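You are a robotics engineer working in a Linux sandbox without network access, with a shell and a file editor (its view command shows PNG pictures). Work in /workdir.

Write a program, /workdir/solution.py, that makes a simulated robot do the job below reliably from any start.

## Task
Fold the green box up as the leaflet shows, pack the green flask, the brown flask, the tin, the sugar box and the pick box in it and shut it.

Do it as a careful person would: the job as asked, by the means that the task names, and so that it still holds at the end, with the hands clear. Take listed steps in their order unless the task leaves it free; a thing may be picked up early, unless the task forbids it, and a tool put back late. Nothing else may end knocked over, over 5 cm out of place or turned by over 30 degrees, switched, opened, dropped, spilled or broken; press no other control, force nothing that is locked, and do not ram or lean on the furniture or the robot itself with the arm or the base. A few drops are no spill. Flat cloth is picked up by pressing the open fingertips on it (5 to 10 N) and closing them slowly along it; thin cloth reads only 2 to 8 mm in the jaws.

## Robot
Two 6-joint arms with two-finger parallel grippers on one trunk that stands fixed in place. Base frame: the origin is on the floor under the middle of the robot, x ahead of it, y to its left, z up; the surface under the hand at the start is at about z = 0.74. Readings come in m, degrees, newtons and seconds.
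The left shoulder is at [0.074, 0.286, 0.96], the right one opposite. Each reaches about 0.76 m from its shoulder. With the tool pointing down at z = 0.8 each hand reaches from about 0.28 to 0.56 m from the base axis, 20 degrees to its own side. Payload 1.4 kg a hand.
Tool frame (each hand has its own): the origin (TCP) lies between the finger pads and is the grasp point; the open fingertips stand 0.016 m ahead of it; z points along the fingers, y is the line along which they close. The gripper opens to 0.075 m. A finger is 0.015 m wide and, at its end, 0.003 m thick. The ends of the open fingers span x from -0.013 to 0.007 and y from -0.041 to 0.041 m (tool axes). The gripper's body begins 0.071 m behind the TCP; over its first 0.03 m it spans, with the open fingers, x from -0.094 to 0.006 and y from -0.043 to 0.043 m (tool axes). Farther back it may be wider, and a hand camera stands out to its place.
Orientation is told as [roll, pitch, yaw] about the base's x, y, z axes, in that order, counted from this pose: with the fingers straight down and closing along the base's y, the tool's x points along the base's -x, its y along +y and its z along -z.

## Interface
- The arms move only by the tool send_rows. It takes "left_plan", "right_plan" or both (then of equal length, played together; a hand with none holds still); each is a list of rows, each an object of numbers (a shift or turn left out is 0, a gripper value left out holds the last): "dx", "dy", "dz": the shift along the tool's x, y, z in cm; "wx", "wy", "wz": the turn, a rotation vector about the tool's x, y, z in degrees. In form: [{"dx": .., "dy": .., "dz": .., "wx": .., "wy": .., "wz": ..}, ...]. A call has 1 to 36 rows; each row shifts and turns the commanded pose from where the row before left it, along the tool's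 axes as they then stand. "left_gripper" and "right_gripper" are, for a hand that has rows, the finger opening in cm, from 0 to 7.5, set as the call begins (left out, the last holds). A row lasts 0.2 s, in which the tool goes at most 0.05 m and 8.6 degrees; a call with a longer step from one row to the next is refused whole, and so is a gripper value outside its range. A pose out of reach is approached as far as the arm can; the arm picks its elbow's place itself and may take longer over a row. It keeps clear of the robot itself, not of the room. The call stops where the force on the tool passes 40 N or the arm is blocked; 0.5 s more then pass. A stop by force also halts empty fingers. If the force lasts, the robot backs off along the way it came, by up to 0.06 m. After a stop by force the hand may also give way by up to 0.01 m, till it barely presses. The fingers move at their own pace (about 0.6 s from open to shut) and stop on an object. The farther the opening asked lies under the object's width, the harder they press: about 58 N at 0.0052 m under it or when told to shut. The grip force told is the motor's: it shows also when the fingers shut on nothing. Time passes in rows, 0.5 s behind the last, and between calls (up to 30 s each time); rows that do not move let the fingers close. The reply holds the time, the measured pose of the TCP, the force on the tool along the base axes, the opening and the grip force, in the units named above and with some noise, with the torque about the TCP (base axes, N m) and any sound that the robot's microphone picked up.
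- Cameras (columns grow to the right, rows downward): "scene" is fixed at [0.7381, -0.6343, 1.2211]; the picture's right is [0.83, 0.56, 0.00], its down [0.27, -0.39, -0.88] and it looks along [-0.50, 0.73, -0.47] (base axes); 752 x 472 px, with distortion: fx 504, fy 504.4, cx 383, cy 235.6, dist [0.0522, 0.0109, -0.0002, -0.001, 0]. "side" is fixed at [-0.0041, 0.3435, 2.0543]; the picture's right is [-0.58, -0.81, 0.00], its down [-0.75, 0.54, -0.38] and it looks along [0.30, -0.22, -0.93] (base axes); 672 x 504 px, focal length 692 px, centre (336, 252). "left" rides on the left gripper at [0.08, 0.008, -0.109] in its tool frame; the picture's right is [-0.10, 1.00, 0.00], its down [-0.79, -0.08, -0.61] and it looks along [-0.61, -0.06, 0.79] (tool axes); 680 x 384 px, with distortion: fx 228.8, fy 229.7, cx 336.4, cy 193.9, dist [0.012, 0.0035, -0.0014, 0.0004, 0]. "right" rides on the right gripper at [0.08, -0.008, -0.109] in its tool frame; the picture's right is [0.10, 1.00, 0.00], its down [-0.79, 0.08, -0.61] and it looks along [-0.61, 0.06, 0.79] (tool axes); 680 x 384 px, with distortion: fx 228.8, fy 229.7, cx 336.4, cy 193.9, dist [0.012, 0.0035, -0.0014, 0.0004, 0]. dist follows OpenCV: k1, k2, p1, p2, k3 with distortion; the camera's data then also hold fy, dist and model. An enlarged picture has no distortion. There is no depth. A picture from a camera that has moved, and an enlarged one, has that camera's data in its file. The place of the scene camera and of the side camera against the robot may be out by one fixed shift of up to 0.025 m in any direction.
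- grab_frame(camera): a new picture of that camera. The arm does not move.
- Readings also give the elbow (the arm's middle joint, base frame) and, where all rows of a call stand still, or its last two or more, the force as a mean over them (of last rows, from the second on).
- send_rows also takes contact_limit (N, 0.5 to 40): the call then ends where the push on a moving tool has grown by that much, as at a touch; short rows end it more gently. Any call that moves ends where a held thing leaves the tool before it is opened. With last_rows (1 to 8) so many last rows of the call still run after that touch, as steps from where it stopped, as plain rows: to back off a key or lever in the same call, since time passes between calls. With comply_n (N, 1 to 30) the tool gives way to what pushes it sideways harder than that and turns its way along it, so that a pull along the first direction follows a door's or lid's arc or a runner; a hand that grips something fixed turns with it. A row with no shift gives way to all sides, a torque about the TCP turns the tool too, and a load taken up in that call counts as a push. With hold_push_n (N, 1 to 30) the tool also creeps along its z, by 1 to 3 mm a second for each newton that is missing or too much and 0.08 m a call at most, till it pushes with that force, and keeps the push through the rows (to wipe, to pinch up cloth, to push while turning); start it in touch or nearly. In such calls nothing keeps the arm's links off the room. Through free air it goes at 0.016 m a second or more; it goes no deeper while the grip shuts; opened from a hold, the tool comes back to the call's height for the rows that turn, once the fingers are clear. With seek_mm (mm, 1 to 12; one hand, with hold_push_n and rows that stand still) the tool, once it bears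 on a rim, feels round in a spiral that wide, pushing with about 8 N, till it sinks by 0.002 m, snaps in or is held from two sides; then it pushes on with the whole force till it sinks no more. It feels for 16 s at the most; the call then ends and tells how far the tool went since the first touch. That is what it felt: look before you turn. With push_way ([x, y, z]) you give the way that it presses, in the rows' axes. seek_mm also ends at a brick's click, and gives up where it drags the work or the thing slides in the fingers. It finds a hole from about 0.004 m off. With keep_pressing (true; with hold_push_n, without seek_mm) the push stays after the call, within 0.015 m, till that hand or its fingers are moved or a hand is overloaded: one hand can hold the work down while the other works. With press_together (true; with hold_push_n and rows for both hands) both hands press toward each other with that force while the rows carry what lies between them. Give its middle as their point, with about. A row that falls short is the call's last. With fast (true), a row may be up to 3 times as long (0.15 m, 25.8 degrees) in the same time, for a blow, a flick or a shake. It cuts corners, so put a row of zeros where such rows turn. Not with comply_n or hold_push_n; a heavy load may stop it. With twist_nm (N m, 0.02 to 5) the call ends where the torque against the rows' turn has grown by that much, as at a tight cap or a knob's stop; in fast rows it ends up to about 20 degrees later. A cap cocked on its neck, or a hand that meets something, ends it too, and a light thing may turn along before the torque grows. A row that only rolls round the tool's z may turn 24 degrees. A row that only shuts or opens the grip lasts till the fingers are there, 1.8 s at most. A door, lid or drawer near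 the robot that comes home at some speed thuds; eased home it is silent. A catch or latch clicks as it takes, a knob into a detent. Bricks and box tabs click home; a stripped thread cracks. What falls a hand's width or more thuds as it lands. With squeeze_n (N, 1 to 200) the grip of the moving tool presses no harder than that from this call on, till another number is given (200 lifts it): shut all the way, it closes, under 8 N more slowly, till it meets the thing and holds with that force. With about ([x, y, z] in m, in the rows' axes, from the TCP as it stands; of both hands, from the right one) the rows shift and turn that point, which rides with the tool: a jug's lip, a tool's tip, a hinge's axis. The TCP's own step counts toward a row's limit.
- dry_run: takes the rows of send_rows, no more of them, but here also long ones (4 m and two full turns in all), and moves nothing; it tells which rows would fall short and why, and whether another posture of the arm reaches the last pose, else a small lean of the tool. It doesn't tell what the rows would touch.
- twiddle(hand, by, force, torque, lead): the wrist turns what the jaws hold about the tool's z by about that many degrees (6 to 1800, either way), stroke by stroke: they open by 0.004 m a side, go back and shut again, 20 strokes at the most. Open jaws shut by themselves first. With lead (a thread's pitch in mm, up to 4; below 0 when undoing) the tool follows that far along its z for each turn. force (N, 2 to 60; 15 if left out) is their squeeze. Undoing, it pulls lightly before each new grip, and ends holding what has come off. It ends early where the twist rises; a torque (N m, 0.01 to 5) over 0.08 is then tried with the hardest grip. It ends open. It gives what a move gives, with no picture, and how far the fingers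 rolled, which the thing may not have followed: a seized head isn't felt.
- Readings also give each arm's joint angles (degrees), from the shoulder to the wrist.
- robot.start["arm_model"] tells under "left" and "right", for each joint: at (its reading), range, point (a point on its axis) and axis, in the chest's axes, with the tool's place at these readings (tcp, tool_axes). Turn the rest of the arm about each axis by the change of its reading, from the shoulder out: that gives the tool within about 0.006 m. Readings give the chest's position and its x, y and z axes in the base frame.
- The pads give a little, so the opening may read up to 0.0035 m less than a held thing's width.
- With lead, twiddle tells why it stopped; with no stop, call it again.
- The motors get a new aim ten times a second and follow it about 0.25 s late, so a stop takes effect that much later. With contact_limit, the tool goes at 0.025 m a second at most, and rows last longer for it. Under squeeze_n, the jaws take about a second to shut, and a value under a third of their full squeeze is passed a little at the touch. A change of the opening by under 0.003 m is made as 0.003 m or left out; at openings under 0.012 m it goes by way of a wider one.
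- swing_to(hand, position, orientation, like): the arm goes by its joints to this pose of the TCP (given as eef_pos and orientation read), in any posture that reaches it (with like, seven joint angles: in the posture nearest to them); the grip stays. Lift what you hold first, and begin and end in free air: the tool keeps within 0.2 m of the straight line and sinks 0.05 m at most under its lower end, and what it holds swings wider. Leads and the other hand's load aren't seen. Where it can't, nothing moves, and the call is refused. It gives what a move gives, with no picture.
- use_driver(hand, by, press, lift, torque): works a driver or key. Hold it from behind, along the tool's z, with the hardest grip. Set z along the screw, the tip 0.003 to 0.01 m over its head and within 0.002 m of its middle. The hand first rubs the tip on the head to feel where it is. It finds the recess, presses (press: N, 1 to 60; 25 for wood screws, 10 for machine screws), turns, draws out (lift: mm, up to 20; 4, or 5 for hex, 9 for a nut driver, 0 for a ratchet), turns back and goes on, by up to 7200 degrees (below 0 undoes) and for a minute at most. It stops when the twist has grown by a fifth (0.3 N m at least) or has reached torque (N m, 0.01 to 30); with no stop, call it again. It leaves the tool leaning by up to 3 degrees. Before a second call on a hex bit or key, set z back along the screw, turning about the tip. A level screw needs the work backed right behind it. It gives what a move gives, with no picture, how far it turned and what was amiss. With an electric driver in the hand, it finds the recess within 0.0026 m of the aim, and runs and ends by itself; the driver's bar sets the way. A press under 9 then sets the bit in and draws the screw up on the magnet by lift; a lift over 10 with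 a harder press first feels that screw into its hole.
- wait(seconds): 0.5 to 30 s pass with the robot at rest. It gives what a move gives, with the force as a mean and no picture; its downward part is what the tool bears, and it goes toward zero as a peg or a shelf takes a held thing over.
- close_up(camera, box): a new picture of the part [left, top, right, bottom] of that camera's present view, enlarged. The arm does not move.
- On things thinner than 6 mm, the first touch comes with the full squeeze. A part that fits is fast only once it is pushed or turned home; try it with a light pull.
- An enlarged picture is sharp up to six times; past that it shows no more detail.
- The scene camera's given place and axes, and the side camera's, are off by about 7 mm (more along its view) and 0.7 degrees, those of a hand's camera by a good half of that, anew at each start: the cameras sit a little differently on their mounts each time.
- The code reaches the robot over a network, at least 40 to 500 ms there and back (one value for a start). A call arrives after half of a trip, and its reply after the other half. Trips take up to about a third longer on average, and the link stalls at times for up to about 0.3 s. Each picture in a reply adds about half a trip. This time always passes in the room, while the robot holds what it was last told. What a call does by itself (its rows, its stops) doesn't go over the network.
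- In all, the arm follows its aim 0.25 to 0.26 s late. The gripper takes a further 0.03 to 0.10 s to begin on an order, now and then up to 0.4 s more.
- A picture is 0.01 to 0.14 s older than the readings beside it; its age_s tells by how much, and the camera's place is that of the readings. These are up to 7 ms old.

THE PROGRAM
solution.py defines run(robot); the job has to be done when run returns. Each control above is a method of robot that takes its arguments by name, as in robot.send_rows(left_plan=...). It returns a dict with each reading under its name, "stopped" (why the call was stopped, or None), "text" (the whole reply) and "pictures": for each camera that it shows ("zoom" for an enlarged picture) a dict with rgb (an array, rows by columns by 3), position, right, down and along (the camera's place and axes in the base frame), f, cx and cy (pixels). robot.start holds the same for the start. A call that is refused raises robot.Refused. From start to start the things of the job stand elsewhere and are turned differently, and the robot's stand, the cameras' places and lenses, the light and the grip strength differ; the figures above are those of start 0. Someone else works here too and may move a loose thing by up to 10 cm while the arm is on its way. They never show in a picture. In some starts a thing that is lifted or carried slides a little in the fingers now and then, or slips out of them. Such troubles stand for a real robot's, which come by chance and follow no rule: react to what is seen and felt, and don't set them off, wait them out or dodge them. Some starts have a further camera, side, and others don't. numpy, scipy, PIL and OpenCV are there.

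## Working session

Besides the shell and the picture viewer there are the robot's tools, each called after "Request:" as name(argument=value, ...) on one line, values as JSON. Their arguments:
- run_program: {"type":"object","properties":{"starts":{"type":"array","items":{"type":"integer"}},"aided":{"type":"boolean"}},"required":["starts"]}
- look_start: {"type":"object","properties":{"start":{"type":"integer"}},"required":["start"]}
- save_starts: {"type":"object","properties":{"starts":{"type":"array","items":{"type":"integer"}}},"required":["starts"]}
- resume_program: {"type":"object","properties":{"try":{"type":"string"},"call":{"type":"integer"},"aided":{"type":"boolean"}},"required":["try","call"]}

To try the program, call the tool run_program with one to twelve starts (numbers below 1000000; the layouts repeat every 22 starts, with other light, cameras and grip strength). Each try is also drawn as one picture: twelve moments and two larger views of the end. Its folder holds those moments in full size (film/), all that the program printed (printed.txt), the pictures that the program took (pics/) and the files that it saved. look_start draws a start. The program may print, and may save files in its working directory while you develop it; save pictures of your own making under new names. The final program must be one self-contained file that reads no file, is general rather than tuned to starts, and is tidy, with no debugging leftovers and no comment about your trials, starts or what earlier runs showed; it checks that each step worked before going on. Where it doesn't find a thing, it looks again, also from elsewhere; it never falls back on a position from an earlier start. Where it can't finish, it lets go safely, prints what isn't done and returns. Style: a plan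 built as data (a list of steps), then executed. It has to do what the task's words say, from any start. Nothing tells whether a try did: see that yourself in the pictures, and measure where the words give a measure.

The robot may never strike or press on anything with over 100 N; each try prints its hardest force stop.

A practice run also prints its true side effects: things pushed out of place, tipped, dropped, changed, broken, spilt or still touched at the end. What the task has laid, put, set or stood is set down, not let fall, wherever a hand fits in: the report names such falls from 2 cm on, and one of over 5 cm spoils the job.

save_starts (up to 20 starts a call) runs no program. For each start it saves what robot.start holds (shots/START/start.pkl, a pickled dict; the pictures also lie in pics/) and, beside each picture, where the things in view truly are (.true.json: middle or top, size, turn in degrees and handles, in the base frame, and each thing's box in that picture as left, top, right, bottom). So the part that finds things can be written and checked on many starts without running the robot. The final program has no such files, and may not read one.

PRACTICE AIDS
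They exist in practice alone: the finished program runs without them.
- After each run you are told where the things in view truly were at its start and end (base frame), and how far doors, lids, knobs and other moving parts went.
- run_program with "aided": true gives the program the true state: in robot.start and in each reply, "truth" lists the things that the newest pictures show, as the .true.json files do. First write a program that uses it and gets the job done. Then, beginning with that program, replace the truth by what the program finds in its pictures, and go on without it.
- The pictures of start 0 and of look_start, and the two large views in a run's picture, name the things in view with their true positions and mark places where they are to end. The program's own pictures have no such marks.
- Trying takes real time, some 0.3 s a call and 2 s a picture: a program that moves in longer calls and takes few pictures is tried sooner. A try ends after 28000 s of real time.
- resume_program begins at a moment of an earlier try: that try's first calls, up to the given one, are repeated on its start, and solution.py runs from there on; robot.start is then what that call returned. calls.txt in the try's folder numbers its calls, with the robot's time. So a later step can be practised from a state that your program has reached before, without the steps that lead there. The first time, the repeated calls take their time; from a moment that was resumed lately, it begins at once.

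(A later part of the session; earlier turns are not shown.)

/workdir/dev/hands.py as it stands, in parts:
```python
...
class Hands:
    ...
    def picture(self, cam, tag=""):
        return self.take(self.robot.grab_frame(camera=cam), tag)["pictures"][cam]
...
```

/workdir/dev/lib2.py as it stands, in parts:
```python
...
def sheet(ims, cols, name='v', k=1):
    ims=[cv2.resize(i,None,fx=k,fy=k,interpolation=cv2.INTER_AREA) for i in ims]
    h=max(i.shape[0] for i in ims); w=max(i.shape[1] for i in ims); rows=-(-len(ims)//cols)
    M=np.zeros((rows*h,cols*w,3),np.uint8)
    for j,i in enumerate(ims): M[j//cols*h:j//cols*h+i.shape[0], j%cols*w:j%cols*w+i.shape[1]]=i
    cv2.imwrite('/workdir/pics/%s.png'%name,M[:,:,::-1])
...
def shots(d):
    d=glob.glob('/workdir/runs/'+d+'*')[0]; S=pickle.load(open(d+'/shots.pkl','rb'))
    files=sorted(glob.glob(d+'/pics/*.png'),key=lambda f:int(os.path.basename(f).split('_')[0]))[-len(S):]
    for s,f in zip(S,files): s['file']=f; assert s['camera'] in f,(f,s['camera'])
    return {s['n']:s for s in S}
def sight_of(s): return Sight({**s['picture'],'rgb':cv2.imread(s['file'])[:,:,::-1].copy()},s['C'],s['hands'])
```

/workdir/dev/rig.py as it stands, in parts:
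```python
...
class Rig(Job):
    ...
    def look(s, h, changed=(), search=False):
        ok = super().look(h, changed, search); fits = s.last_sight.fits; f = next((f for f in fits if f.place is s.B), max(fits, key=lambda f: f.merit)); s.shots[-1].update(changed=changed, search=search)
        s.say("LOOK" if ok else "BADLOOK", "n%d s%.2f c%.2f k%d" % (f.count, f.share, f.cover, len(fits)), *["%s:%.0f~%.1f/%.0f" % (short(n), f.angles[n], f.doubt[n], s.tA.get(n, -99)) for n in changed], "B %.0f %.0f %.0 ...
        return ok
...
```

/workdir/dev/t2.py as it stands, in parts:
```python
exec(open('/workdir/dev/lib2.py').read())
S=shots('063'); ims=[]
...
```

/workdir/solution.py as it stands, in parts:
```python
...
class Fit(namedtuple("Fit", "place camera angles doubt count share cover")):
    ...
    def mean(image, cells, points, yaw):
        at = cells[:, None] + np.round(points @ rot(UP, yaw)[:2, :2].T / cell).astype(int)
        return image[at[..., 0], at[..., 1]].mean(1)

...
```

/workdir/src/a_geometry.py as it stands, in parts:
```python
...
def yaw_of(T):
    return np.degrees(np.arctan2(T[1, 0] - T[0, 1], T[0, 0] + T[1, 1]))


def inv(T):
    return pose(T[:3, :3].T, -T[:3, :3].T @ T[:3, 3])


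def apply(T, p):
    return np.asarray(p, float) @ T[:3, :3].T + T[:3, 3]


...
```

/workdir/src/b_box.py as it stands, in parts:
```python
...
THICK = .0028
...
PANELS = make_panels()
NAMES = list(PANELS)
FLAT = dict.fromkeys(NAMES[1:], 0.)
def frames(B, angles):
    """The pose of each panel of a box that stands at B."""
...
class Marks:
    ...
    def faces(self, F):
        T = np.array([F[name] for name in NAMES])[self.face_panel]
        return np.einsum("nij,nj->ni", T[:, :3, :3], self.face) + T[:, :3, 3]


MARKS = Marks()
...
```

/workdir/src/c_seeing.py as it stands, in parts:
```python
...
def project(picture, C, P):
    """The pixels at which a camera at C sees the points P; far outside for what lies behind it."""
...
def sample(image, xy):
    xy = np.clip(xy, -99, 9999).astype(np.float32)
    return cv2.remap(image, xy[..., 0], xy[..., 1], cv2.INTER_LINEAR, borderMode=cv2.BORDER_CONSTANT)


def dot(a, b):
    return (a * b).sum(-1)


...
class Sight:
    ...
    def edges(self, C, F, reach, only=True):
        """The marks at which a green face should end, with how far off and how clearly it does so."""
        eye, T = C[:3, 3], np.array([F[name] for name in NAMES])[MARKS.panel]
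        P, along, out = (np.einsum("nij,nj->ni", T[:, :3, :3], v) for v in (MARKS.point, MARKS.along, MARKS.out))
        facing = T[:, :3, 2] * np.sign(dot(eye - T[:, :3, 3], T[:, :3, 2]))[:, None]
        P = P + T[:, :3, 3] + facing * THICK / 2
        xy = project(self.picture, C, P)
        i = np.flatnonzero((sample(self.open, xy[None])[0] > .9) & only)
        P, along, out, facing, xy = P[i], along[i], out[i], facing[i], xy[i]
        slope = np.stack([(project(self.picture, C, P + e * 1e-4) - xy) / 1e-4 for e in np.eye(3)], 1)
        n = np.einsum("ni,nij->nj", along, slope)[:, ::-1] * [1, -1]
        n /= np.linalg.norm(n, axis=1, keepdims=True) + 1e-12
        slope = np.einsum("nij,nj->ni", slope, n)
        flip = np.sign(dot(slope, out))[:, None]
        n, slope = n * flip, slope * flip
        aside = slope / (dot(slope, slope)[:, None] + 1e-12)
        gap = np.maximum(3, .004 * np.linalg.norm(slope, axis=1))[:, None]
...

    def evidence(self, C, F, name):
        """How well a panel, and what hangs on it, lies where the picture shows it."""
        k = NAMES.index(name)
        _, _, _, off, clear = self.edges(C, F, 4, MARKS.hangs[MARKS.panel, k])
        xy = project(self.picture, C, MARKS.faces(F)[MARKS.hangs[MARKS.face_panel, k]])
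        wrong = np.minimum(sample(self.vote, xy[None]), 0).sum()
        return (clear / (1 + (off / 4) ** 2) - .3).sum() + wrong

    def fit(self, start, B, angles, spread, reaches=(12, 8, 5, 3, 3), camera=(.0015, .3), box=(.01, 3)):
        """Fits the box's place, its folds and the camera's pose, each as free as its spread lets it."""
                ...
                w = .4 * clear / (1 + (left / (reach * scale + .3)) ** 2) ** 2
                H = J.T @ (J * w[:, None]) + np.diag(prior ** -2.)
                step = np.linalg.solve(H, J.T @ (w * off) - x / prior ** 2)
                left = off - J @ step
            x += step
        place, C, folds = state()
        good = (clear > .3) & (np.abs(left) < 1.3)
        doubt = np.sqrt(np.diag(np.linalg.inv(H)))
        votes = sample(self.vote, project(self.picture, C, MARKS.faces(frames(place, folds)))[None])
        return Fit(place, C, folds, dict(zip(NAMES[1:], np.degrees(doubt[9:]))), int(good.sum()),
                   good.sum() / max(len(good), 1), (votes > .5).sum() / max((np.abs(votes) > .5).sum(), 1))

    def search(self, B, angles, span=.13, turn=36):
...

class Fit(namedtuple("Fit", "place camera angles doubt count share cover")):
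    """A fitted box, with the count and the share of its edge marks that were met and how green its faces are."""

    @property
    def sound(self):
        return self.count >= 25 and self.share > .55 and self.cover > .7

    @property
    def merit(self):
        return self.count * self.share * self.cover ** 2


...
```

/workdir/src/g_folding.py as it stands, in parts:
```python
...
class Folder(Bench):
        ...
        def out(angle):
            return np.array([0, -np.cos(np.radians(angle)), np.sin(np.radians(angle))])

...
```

View /workdir/pics/v.png

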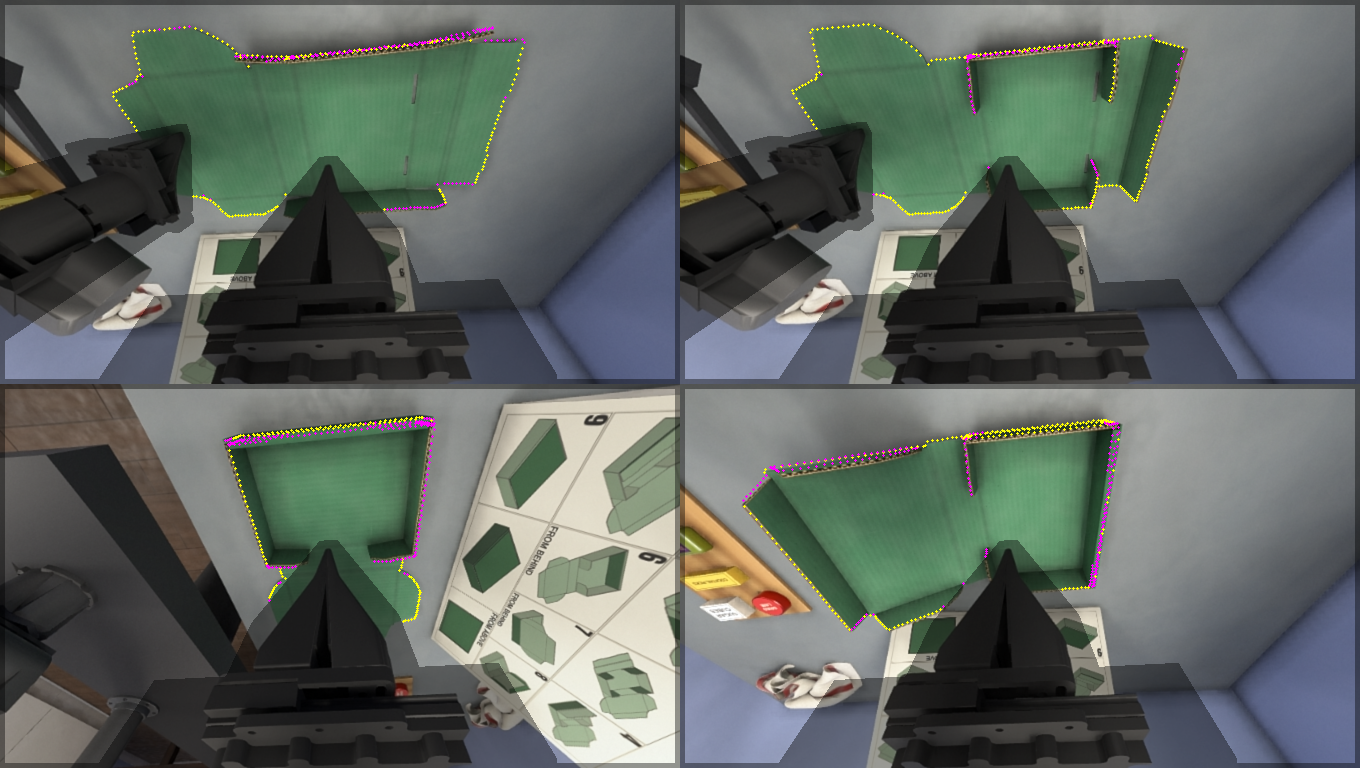

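```bash
cd /workdir && cat > dev/t3.py <<'E'
exec(open('/workdir/dev/lib2.py').read())
for f in sorted(glob.glob('/workdir/src/[e-f]_*.py')): exec(compile(open(f).read(), f, 'exec'))
class Off(Bench):
    def __init__(s,shot): s.B,s.angles,s.si=shot['B'],dict(shot['angles']),sight_of(shot)
    def sight(s,h): return s.si
def replay(runs,verbose=3.5):
    E=[];bad=0;out=[]
    for r,last in runs:
        for n,s in shots(r).items():
            if 'changed' not in s or s['tB'] is None or n>last: continue
            o=Off(s); ok=o.look(s['camera'],s['changed'],s['search']); D=inv(o.B)@s['tB']; e=np.r_[D[:2,3]*1000,yaw_of(D)]
            da={k:round(o.angles[k]-s['tA'].get(k,0)) for k in s['changed'] if abs(o.angles[k]-s['tA'].get(k,0))>4}
            if ok: E.append(e)
            if not ok or np.abs(e).max()>verbose: out.append('%s:%d%s%s %s'%(r[:3],n,s['by'][-2][0] if s['by'][-1]=='look' else s['by'][-3][0],'' if ok else ' BAD',np.round(e).astype(int)))
            if da: out.append('%d %s'%(n,da))
    E=np.array(E); print(len(E),'mean',E.mean(0).round(1),'rms',np.sqrt((E**2).mean(0)).round(1)); print(*out,sep=' | ')
if __name__=='__main__': replay([(a.split(':')[0],int((a+':9999').split(':')[1])) for a in sys.argv[1:]])
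E
python dev/t3.py 059_start0:200 059_start7:250 063
python - <<'E'
def sub(f,a,b):
    s=open(f).read(); assert s.count(a)==1,(f,a,s.count(a)); open(f,'w').write(s.replace(a,b))
sub('/workdir/src/c_seeing.py','''        i = np.flatnonzero((sample(self.open, xy[None])[0] > .9) & only)
''','''        broadside = dot(facing, eye - P) > .2 * np.linalg.norm(eye - P, axis=1)
        i = np.flatnonzero((sample(self.open, xy[None])[0] > .9) & broadside & only)
''')
E
python dev/t3.py 059_start0:200 059_start7:250 063
```

```text
89 mean [-0.2 -0.7 -0.1] rms [1.5 2.2 0.5]
059:47l [-1 -4  0] | 059:57l [ 1 -4 -1] | 059:73l [ 0 -5 -1] | 059:129l [ 0  4 -1] | 153 {'near back ear': 12} | 164 {'far back ear': 13} | 059:124l [ 2 -5  0] | 059:135l [1 6 0] | 059:145l [2 6 0] | 059:160l [ 0 -4  0] | 059:167l [ 1 -4  0] | 063:120l [-5 -1  1] | 120 {'top': 5} | 158 {'near back ear': 9} | 170 {'far back ear': 7} | 063:181l [-6 -1  1] | 181 {'top': 7} | 063:183l BAD [-6 -1  1] | 063:186l [-4  0  1] | 063:200l [-4  0  1] | 200 {'front': -7} | 224 {'far back ear': 5, 'near back ear': 6} | 063:269l [ 0 -4 -1] | 063:330l [-8 -3  0]
90 mean [ 0.  -0.8 -0.1] rms [1.2 2.4 0.5]
059:47l [-1 -4  0] | 059:57l [ 1 -4 -1] | 059:73l [ 0 -5 -1] | 153 {'near back ear': 11} | 164 {'far back ear': 10} | 059:124l [ 2 -5  0] | 059:135l [1 6 0] | 059:145l [2 6 0] | 059:160l [ 0 -4  0] | 059:167l [ 1 -4  0] | 059:209l [ 0 -4  0] | 059:221l [-1 -4  0] | 063:120l [-5 -1  1] | 120 {'top': 4} | 158 {'near back ear': 8} | 170 {'far back ear': 8} | 181 {'top': 8} | 063:183l [-3  5  0] | 224 {'far back ear': 4, 'near back ear': 5} | 063:269l [ 0 -4 -1] | 063:330l [-5 -6  1] | 063:346l [ 0 -6  0] | 346 {'lid': -6}
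```

```bash
cd /workdir && for t in .1 .15 .3; do sed -i -E "s/eye - P\) > \.[0-9]+ \*/eye - P) > $t */" src/c_seeing.py; echo $t; python dev/t3.py 059_start0:200 059_start7:250 063 | sed 's/| [0-9]* {[^}]*}//g'; done; cat > dev/t2.py <<'E'
exec(open('/workdir/dev/lib2.py').read())
S=shots('063'); ims=[]
for n in (346,330,222,120):
    s=S[n]; si=sight_of(s); A={**FLAT,**s['tA']}; f=si.fit(si.C,s['tB'],A,{k:3 for k in A})
    D=inv(f.place)@s['tB']; print(n,np.round(D[:2,3]*1000,1),f.count,round(f.share,2))
    im=cv2.resize(si.picture['rgb'],None,fx=3,fy=3,interpolation=cv2.INTER_CUBIC)
    i,P,slope,off,clear=si.edges(si.C,frames(s['tB'],A),5)
    for (x,y),o,c in zip(project(si.picture,si.C,P)*3+1,off,clear): cv2.circle(im,(int(round(x)),int(round(y))),1,(255,255,0) if c>.3 and abs(o)<1.3 else (255,0,255),-1)
    ims.append(im[30:480,900:1550])
sheet(ims,2)
E
sed -i -E "s/eye - P\) > \.[0-9]+ \*/eye - P) > .0 */" src/c_seeing.py; python dev/t2.py
```

```text
.1
90 mean [ 0.1 -0.7 -0.1] rms [1.1 2.2 0.5]
059:47l [-1 -4  0] | 059:57l [ 1 -4 -1] | 059:73l [ 0 -5 -1]    | 059:124l [ 2 -5  0] | 059:135l [1 6 0] | 059:145l [2 6 0] | 059:160l [ 0 -4  0] | 059:167l [ 1 -4  0] | 059:209l [ 0 -4  0] | 059:221l [-1 -4  0] | 063:120l [-5 -1  1]      | 063:183l [-3  5  0]  | 063:269l [ 0 -4 -1] | 063:330l [ 1 -4  0]
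.15
90 mean [ 0.1 -0.7 -0.1] rms [1.1 2.3 0.5]
059:47l [-1 -4  0] | 059:57l [ 1 -4 -1] | 059:73l [ 0 -5 -1]   | 059:124l [ 2 -5  0] | 059:135l [1 6 0] | 059:145l [2 6 0] | 059:160l [ 0 -4  0] | 059:167l [ 1 -4  0] | 059:209l [ 0 -4  0] | 059:221l [-1 -4  0] | 063:120l [-5 -1  1]     | 063:183l [-3  5  0]  | 063:269l [ 0 -4 -1] | 063:330l [ 1 -4  0] | 063:346l [ 0 -4  0]
.3
90 mean [-0.  -0.7 -0.1] rms [1.3 2.3 0.5]
059:47l [-1 -4  0] | 059:57l [ 1 -4 -1] | 059:73l [ 0 -5 -1]   | 059:124l [ 2 -5  0] | 059:135l [1 6 0] | 059:145l [2 6 0] | 059:160l [ 0 -4  0] | 059:167l [ 1 -4  0] | 059:209l [ 0 -4  0] | 059:221l [-1 -4  0] | 063:120l [-5 -1  1]     | 063:183l [-2  4  0] | 063:200l [-4  1  1]   | 063:269l [ 0 -4 -1] | 063:330l [-6 -5  1] | 063:346l [ 0 -6  0] 
346 [-0.9 -3.2] 335 0.9
330 [ 0.1 -3.7] 345 0.88
222 [-1.1 -3.5] 298 0.89
120 [-6.1 -2.7] 229 0.73
```

View /workdir/pics/v.png

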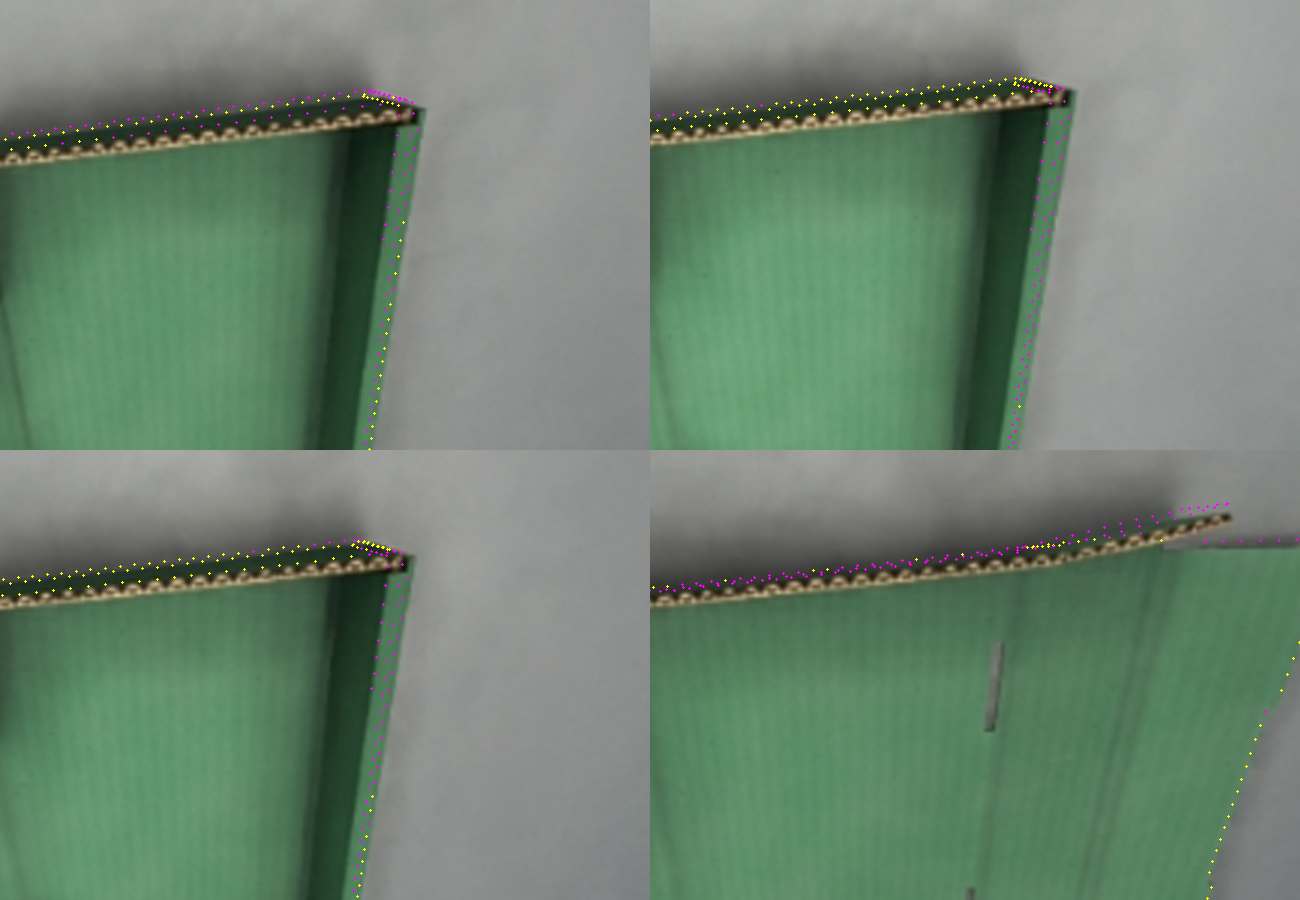

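```bash
cd /workdir && sed -i -E "s/eye - P\) > \.[0-9]+ \*/eye - P) > .1 */" src/c_seeing.py && python - <<'E'
def sub(f,a,b):
    s=open(f).read(); assert s.count(a)==1,(f,a,s.count(a)); open(f,'w').write(s.replace(a,b))
sub('/workdir/src/c_seeing.py','P = P + T[:, :3, 3] + facing * THICK / 2','P = P + T[:, :3, 3] + (facing + out * ~MARKS.cut[:, None]) * THICK / 2')
E
python dev/t3.py 059_start0:200 059_start7:250 063; python dev/t1.py
```

```text
90 mean [-0.3 -0.5 -0.1] rms [1.4 2.3 0.6]
059:47l [-1 -4  0] | 059:57l [ 1 -4 -1] | 059:73l [ 0 -5 -1] | 059:129l [ 0  5 -1] | 059:141l [ 0  4 -1] | 153 {'near back ear': 16} | 164 {'far back ear': 12} | 059:124l [ 2 -5  0] | 059:135l [1 6 0] | 059:145l [2 6 0] | 059:160l [ 0 -4  0] | 059:167l [ 1 -4  1] | 063:120l [-6 -1  1] | 133 {'far front ear': -44} | 063:146l [0 4 0] | 158 {'near back ear': 14} | 170 {'far back ear': 10} | 181 {'top': 8} | 063:183l [-3  6  0] | 063:186l [-5  0  1] | 063:200l [-5  1  1] | 200 {'front': 72} | 224 {'far back ear': 7, 'near back ear': 8}
0 0.47/1/   0 0.82/1/   2 0.86/1/  79 0.82/1/-176 0.89/1/-178 4.1s
2 0.27/1/   3 0.53/1/   1 0.05/1/  90 0.64/0/  99 0.40/1/-178 4.0s
5 0.53/1/  -1 0.83/1/   1 0.89/1/  88 0.90/1/-178 0.92/1/-179 4.0s
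9 0.35/1/ -77 0.70/1/   1 0.12/1/  -4 0.94/1/  -0 0.90/1/   1 4.0s
10 0.34/1/-105 0.56/1/   8 0.94/1/ -98 1.00/1/  -3 0.82/1/  -4 4.1s
12 0.18/1/  -3 0.49/1/  -3 0.09/1/  88 0.69/1/ 178 0.47/1/ 149 4.1s
14 0.41/1/   1 0.81/1/   2 0.55/1/  81 0.84/1/-177 0.85/1/-178 4.1s
16 0.15/1/  98 0.44/1/  -4 0.00/1/  98 0.68/0/-173 0.05/1/-156 4.0s
17 0.38/1/   8 0.68/1/   6 0.95/1/-120 0.99/1/  -1 0.97/1/  -2 4.2s
19 0.45/1/   2 0.87/1/   2 0.04/1/  83 0.82/1/-175 0.69/1/-178 4.2s
13 0.29/1/ -79 0.43/1/  -5 0.03/1/  75 0.62/0/-126 0.42/1/ 175 4.1s
6 0.34/1/  -3 0.39/1/  -1 0.78/0/  84 0.57/0/ 136 0.98/1/-179 4.1s
right green flask 0.59 0.748 [-13.1  -1. ] -1.0
left green flask 0.67 0.74 [-11.4   1.3] -1.0
right brown flask 0.66 0.748 [-12.6  -0.9] -0.6
left brown flask 0.63 0.74 [-10.3   1.6] -0.3
right tin 0.84 0.748 [ 1.4 -2.6] -87.5
left tin 0.82 0.74 [-6.  -0.5] 2.0
right sugar box 0.95 0.748 [ 4.9 -1.1] -1.1
left sugar box 0.97 0.74 [-6.2 -0.8] -3.0
right pick box 0.32 0.748 [ 3.9 -1.4] -1.3
left pick box 0.26 0.74 [ 8.5 -0.8] -1.7
```

View /workdir/pics/v.png

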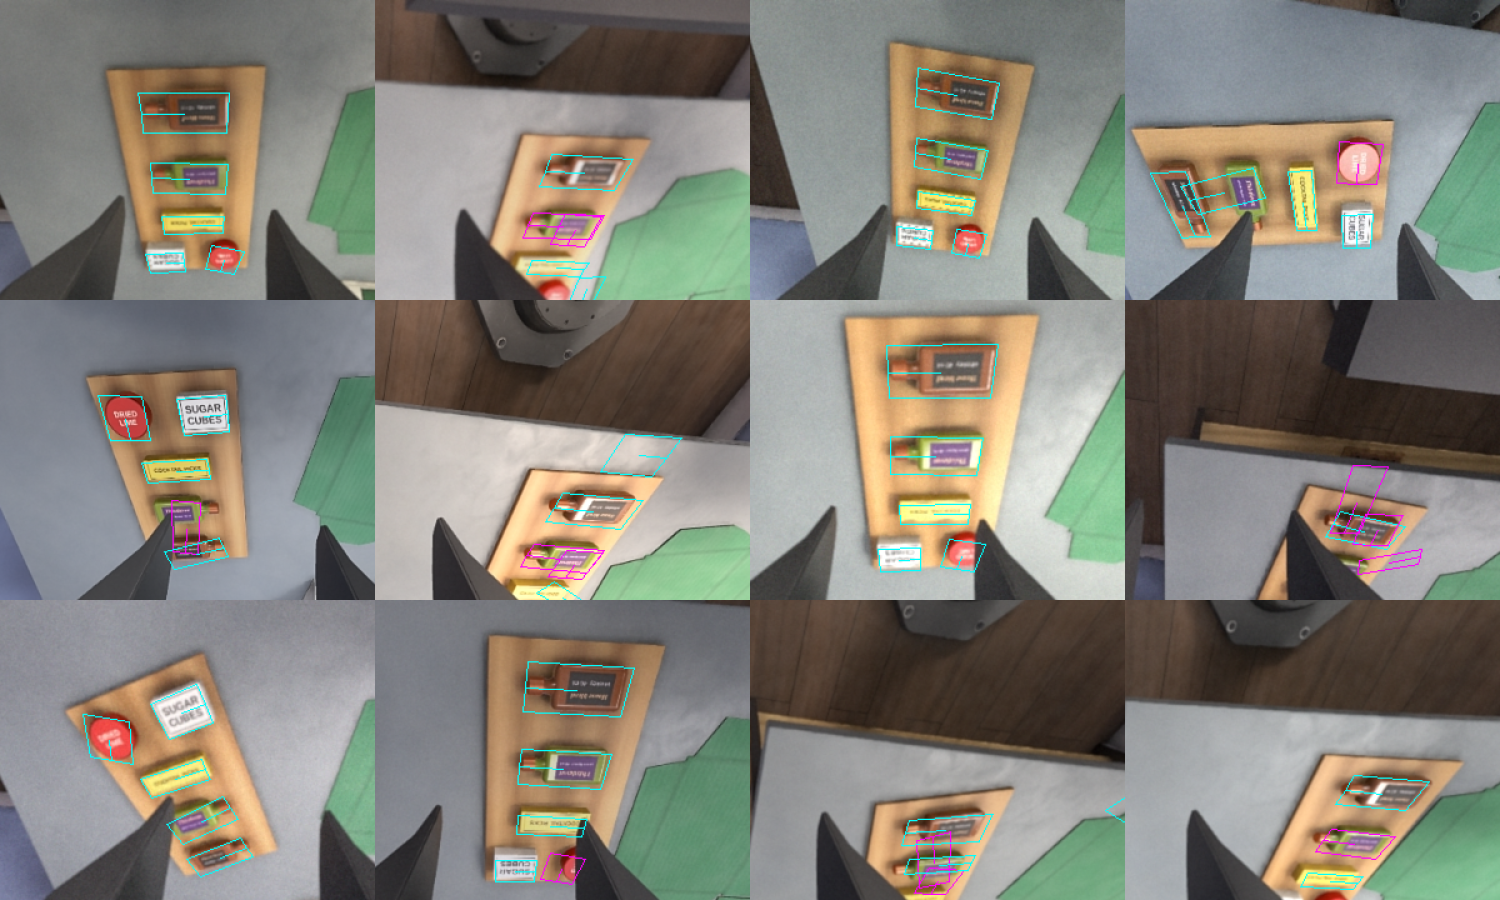

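```bash
cd /workdir && python - <<'E'
def sub(f,a,b):
    s=open(f).read(); assert s.count(a)==1,(f,a,s.count(a)); open(f,'w').write(s.replace(a,b))
f='/workdir/src/c_seeing.py'
sub(f,'''    def evidence(self, C, F, name):
        """How well a panel, and what hangs on it, lies where the picture shows it."""
        k = NAMES.index(name)
        _, _, _, off, clear = self.edges(C, F, 4, MARKS.hangs[MARKS.panel, k])
        xy = project(self.picture, C, MARKS.faces(F)[MARKS.hangs[MARKS.face_panel, k]])
        wrong = np.minimum(sample(self.vote, xy[None]), 0).sum()
        return (clear / (1 + (off / 4) ** 2) - .3).sum() + wrong
''','''    def covered(self, C, F):
        """How much green and how much else the box covers in the picture, in patches of about a mark's worth."""
        mask = np.zeros(self.green.shape, np.uint8)
        for name, panel in PANELS.items():
            xy = project(self.picture, C, apply(F[name], panel.outline))
            xy = xy[np.abs(xy).max(1) < 3000]
            if len(xy) > 2:
                cv2.fillPoly(mask, [np.round(xy).astype(np.int32)], 1)
        votes = self.vote[mask > 0]
        return (votes > 0).sum() / 80, (votes < 0).sum() / 80

    def evidence(self, C, F, name):
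        """How well a panel, and what hangs on it, lies where the picture shows it."""
        _, _, _, off, clear = self.edges(C, F, 4, MARKS.hangs[MARKS.panel, NAMES.index(name)])
        return (clear / (1 + (off / 4) ** 2) - .3).sum() + np.subtract(*self.covered(C, F))
''')
sub(f,'''        votes = sample(self.vote, project(self.picture, C, MARKS.faces(frames(place, folds)))[None])
        return Fit(place, C, folds, dict(zip(NAMES[1:], np.degrees(doubt[9:]))), int(good.sum()),
                   good.sum() / max(len(good), 1), (votes > .5).sum() / max((np.abs(votes) > .5).sum(), 1))
''','''        green, other = self.covered(C, frames(place, folds))
        return Fit(place, C, folds, dict(zip(NAMES[1:], np.degrees(doubt[9:]))), good.sum(), good.sum() / max(len(good), 1),
                   green / (green + other + 1), good.sum() - .3 * len(good) + green - other)
''')
sub(f,'"place camera angles doubt count share cover"','"place camera angles doubt count share cover merit"')
sub(f,'''
    @property
    def merit(self):
        return self.count * self.share * self.cover ** 2
''','')
E
python dev/t3.py 059_start0:200 059_start7:250 063; sed -i 's/(facing + out \* ~MARKS.cut\[:, None\]) \* THICK/facing * THICK/' src/c_seeing.py;  python dev/t3.py 059_start0:200 059_start7:250 063
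```

```text
90 mean [-0.2 -0.5 -0.1] rms [1.3 2.3 0.6]
059:47l [-1 -4  0] | 059:57l [ 1 -4 -1] | 059:73l [ 0 -5 -1] | 059:129l [ 0  5 -1] | 059:141l [ 0  4 -1] | 153 {'near back ear': 15} | 164 {'far back ear': 12} | 059:124l [ 2 -5  0] | 059:135l [1 6 0] | 059:145l [2 6 0] | 059:160l [ 0 -4  0] | 059:167l [ 1 -4  1] | 185 {'far front ear': 6} | 198 {'near front ear': 5} | 063:120l [-6 -1  1] | 063:133l [0 4 0] | 063:146l [0 4 0] | 158 {'near back ear': 11} | 170 {'far back ear': 10} | 181 {'top': 8} | 063:183l [-3  6  0] | 063:186l [-5  0  1] | 224 {'far back ear': 7, 'near back ear': 8}
90 mean [ 0.1 -0.7 -0.1] rms [1.1 2.3 0.5]
059:47l [-1 -4  0] | 059:57l [ 1 -4 -1] | 059:73l [ 0 -5 -1] | 059:129l [ 0  4 -1] | 153 {'near back ear': 9} | 164 {'far back ear': 10} | 059:124l [ 2 -5  0] | 059:135l [1 6 0] | 059:145l [2 6 0] | 059:160l [ 0 -4  0] | 059:167l [ 1 -4  0] | 059:209l [ 0 -4  0] | 059:221l [-1 -4  0] | 063:120l [-5 -1  1] | 120 {'top': 5} | 158 {'near back ear': 8} | 170 {'far back ear': 8} | 181 {'top': 8} | 063:183l [-3  5  0] | 224 {'far back ear': 4, 'near back ear': 5} | 063:269l [ 0 -4 -1] | 063:330l [ 1 -4  0]
```

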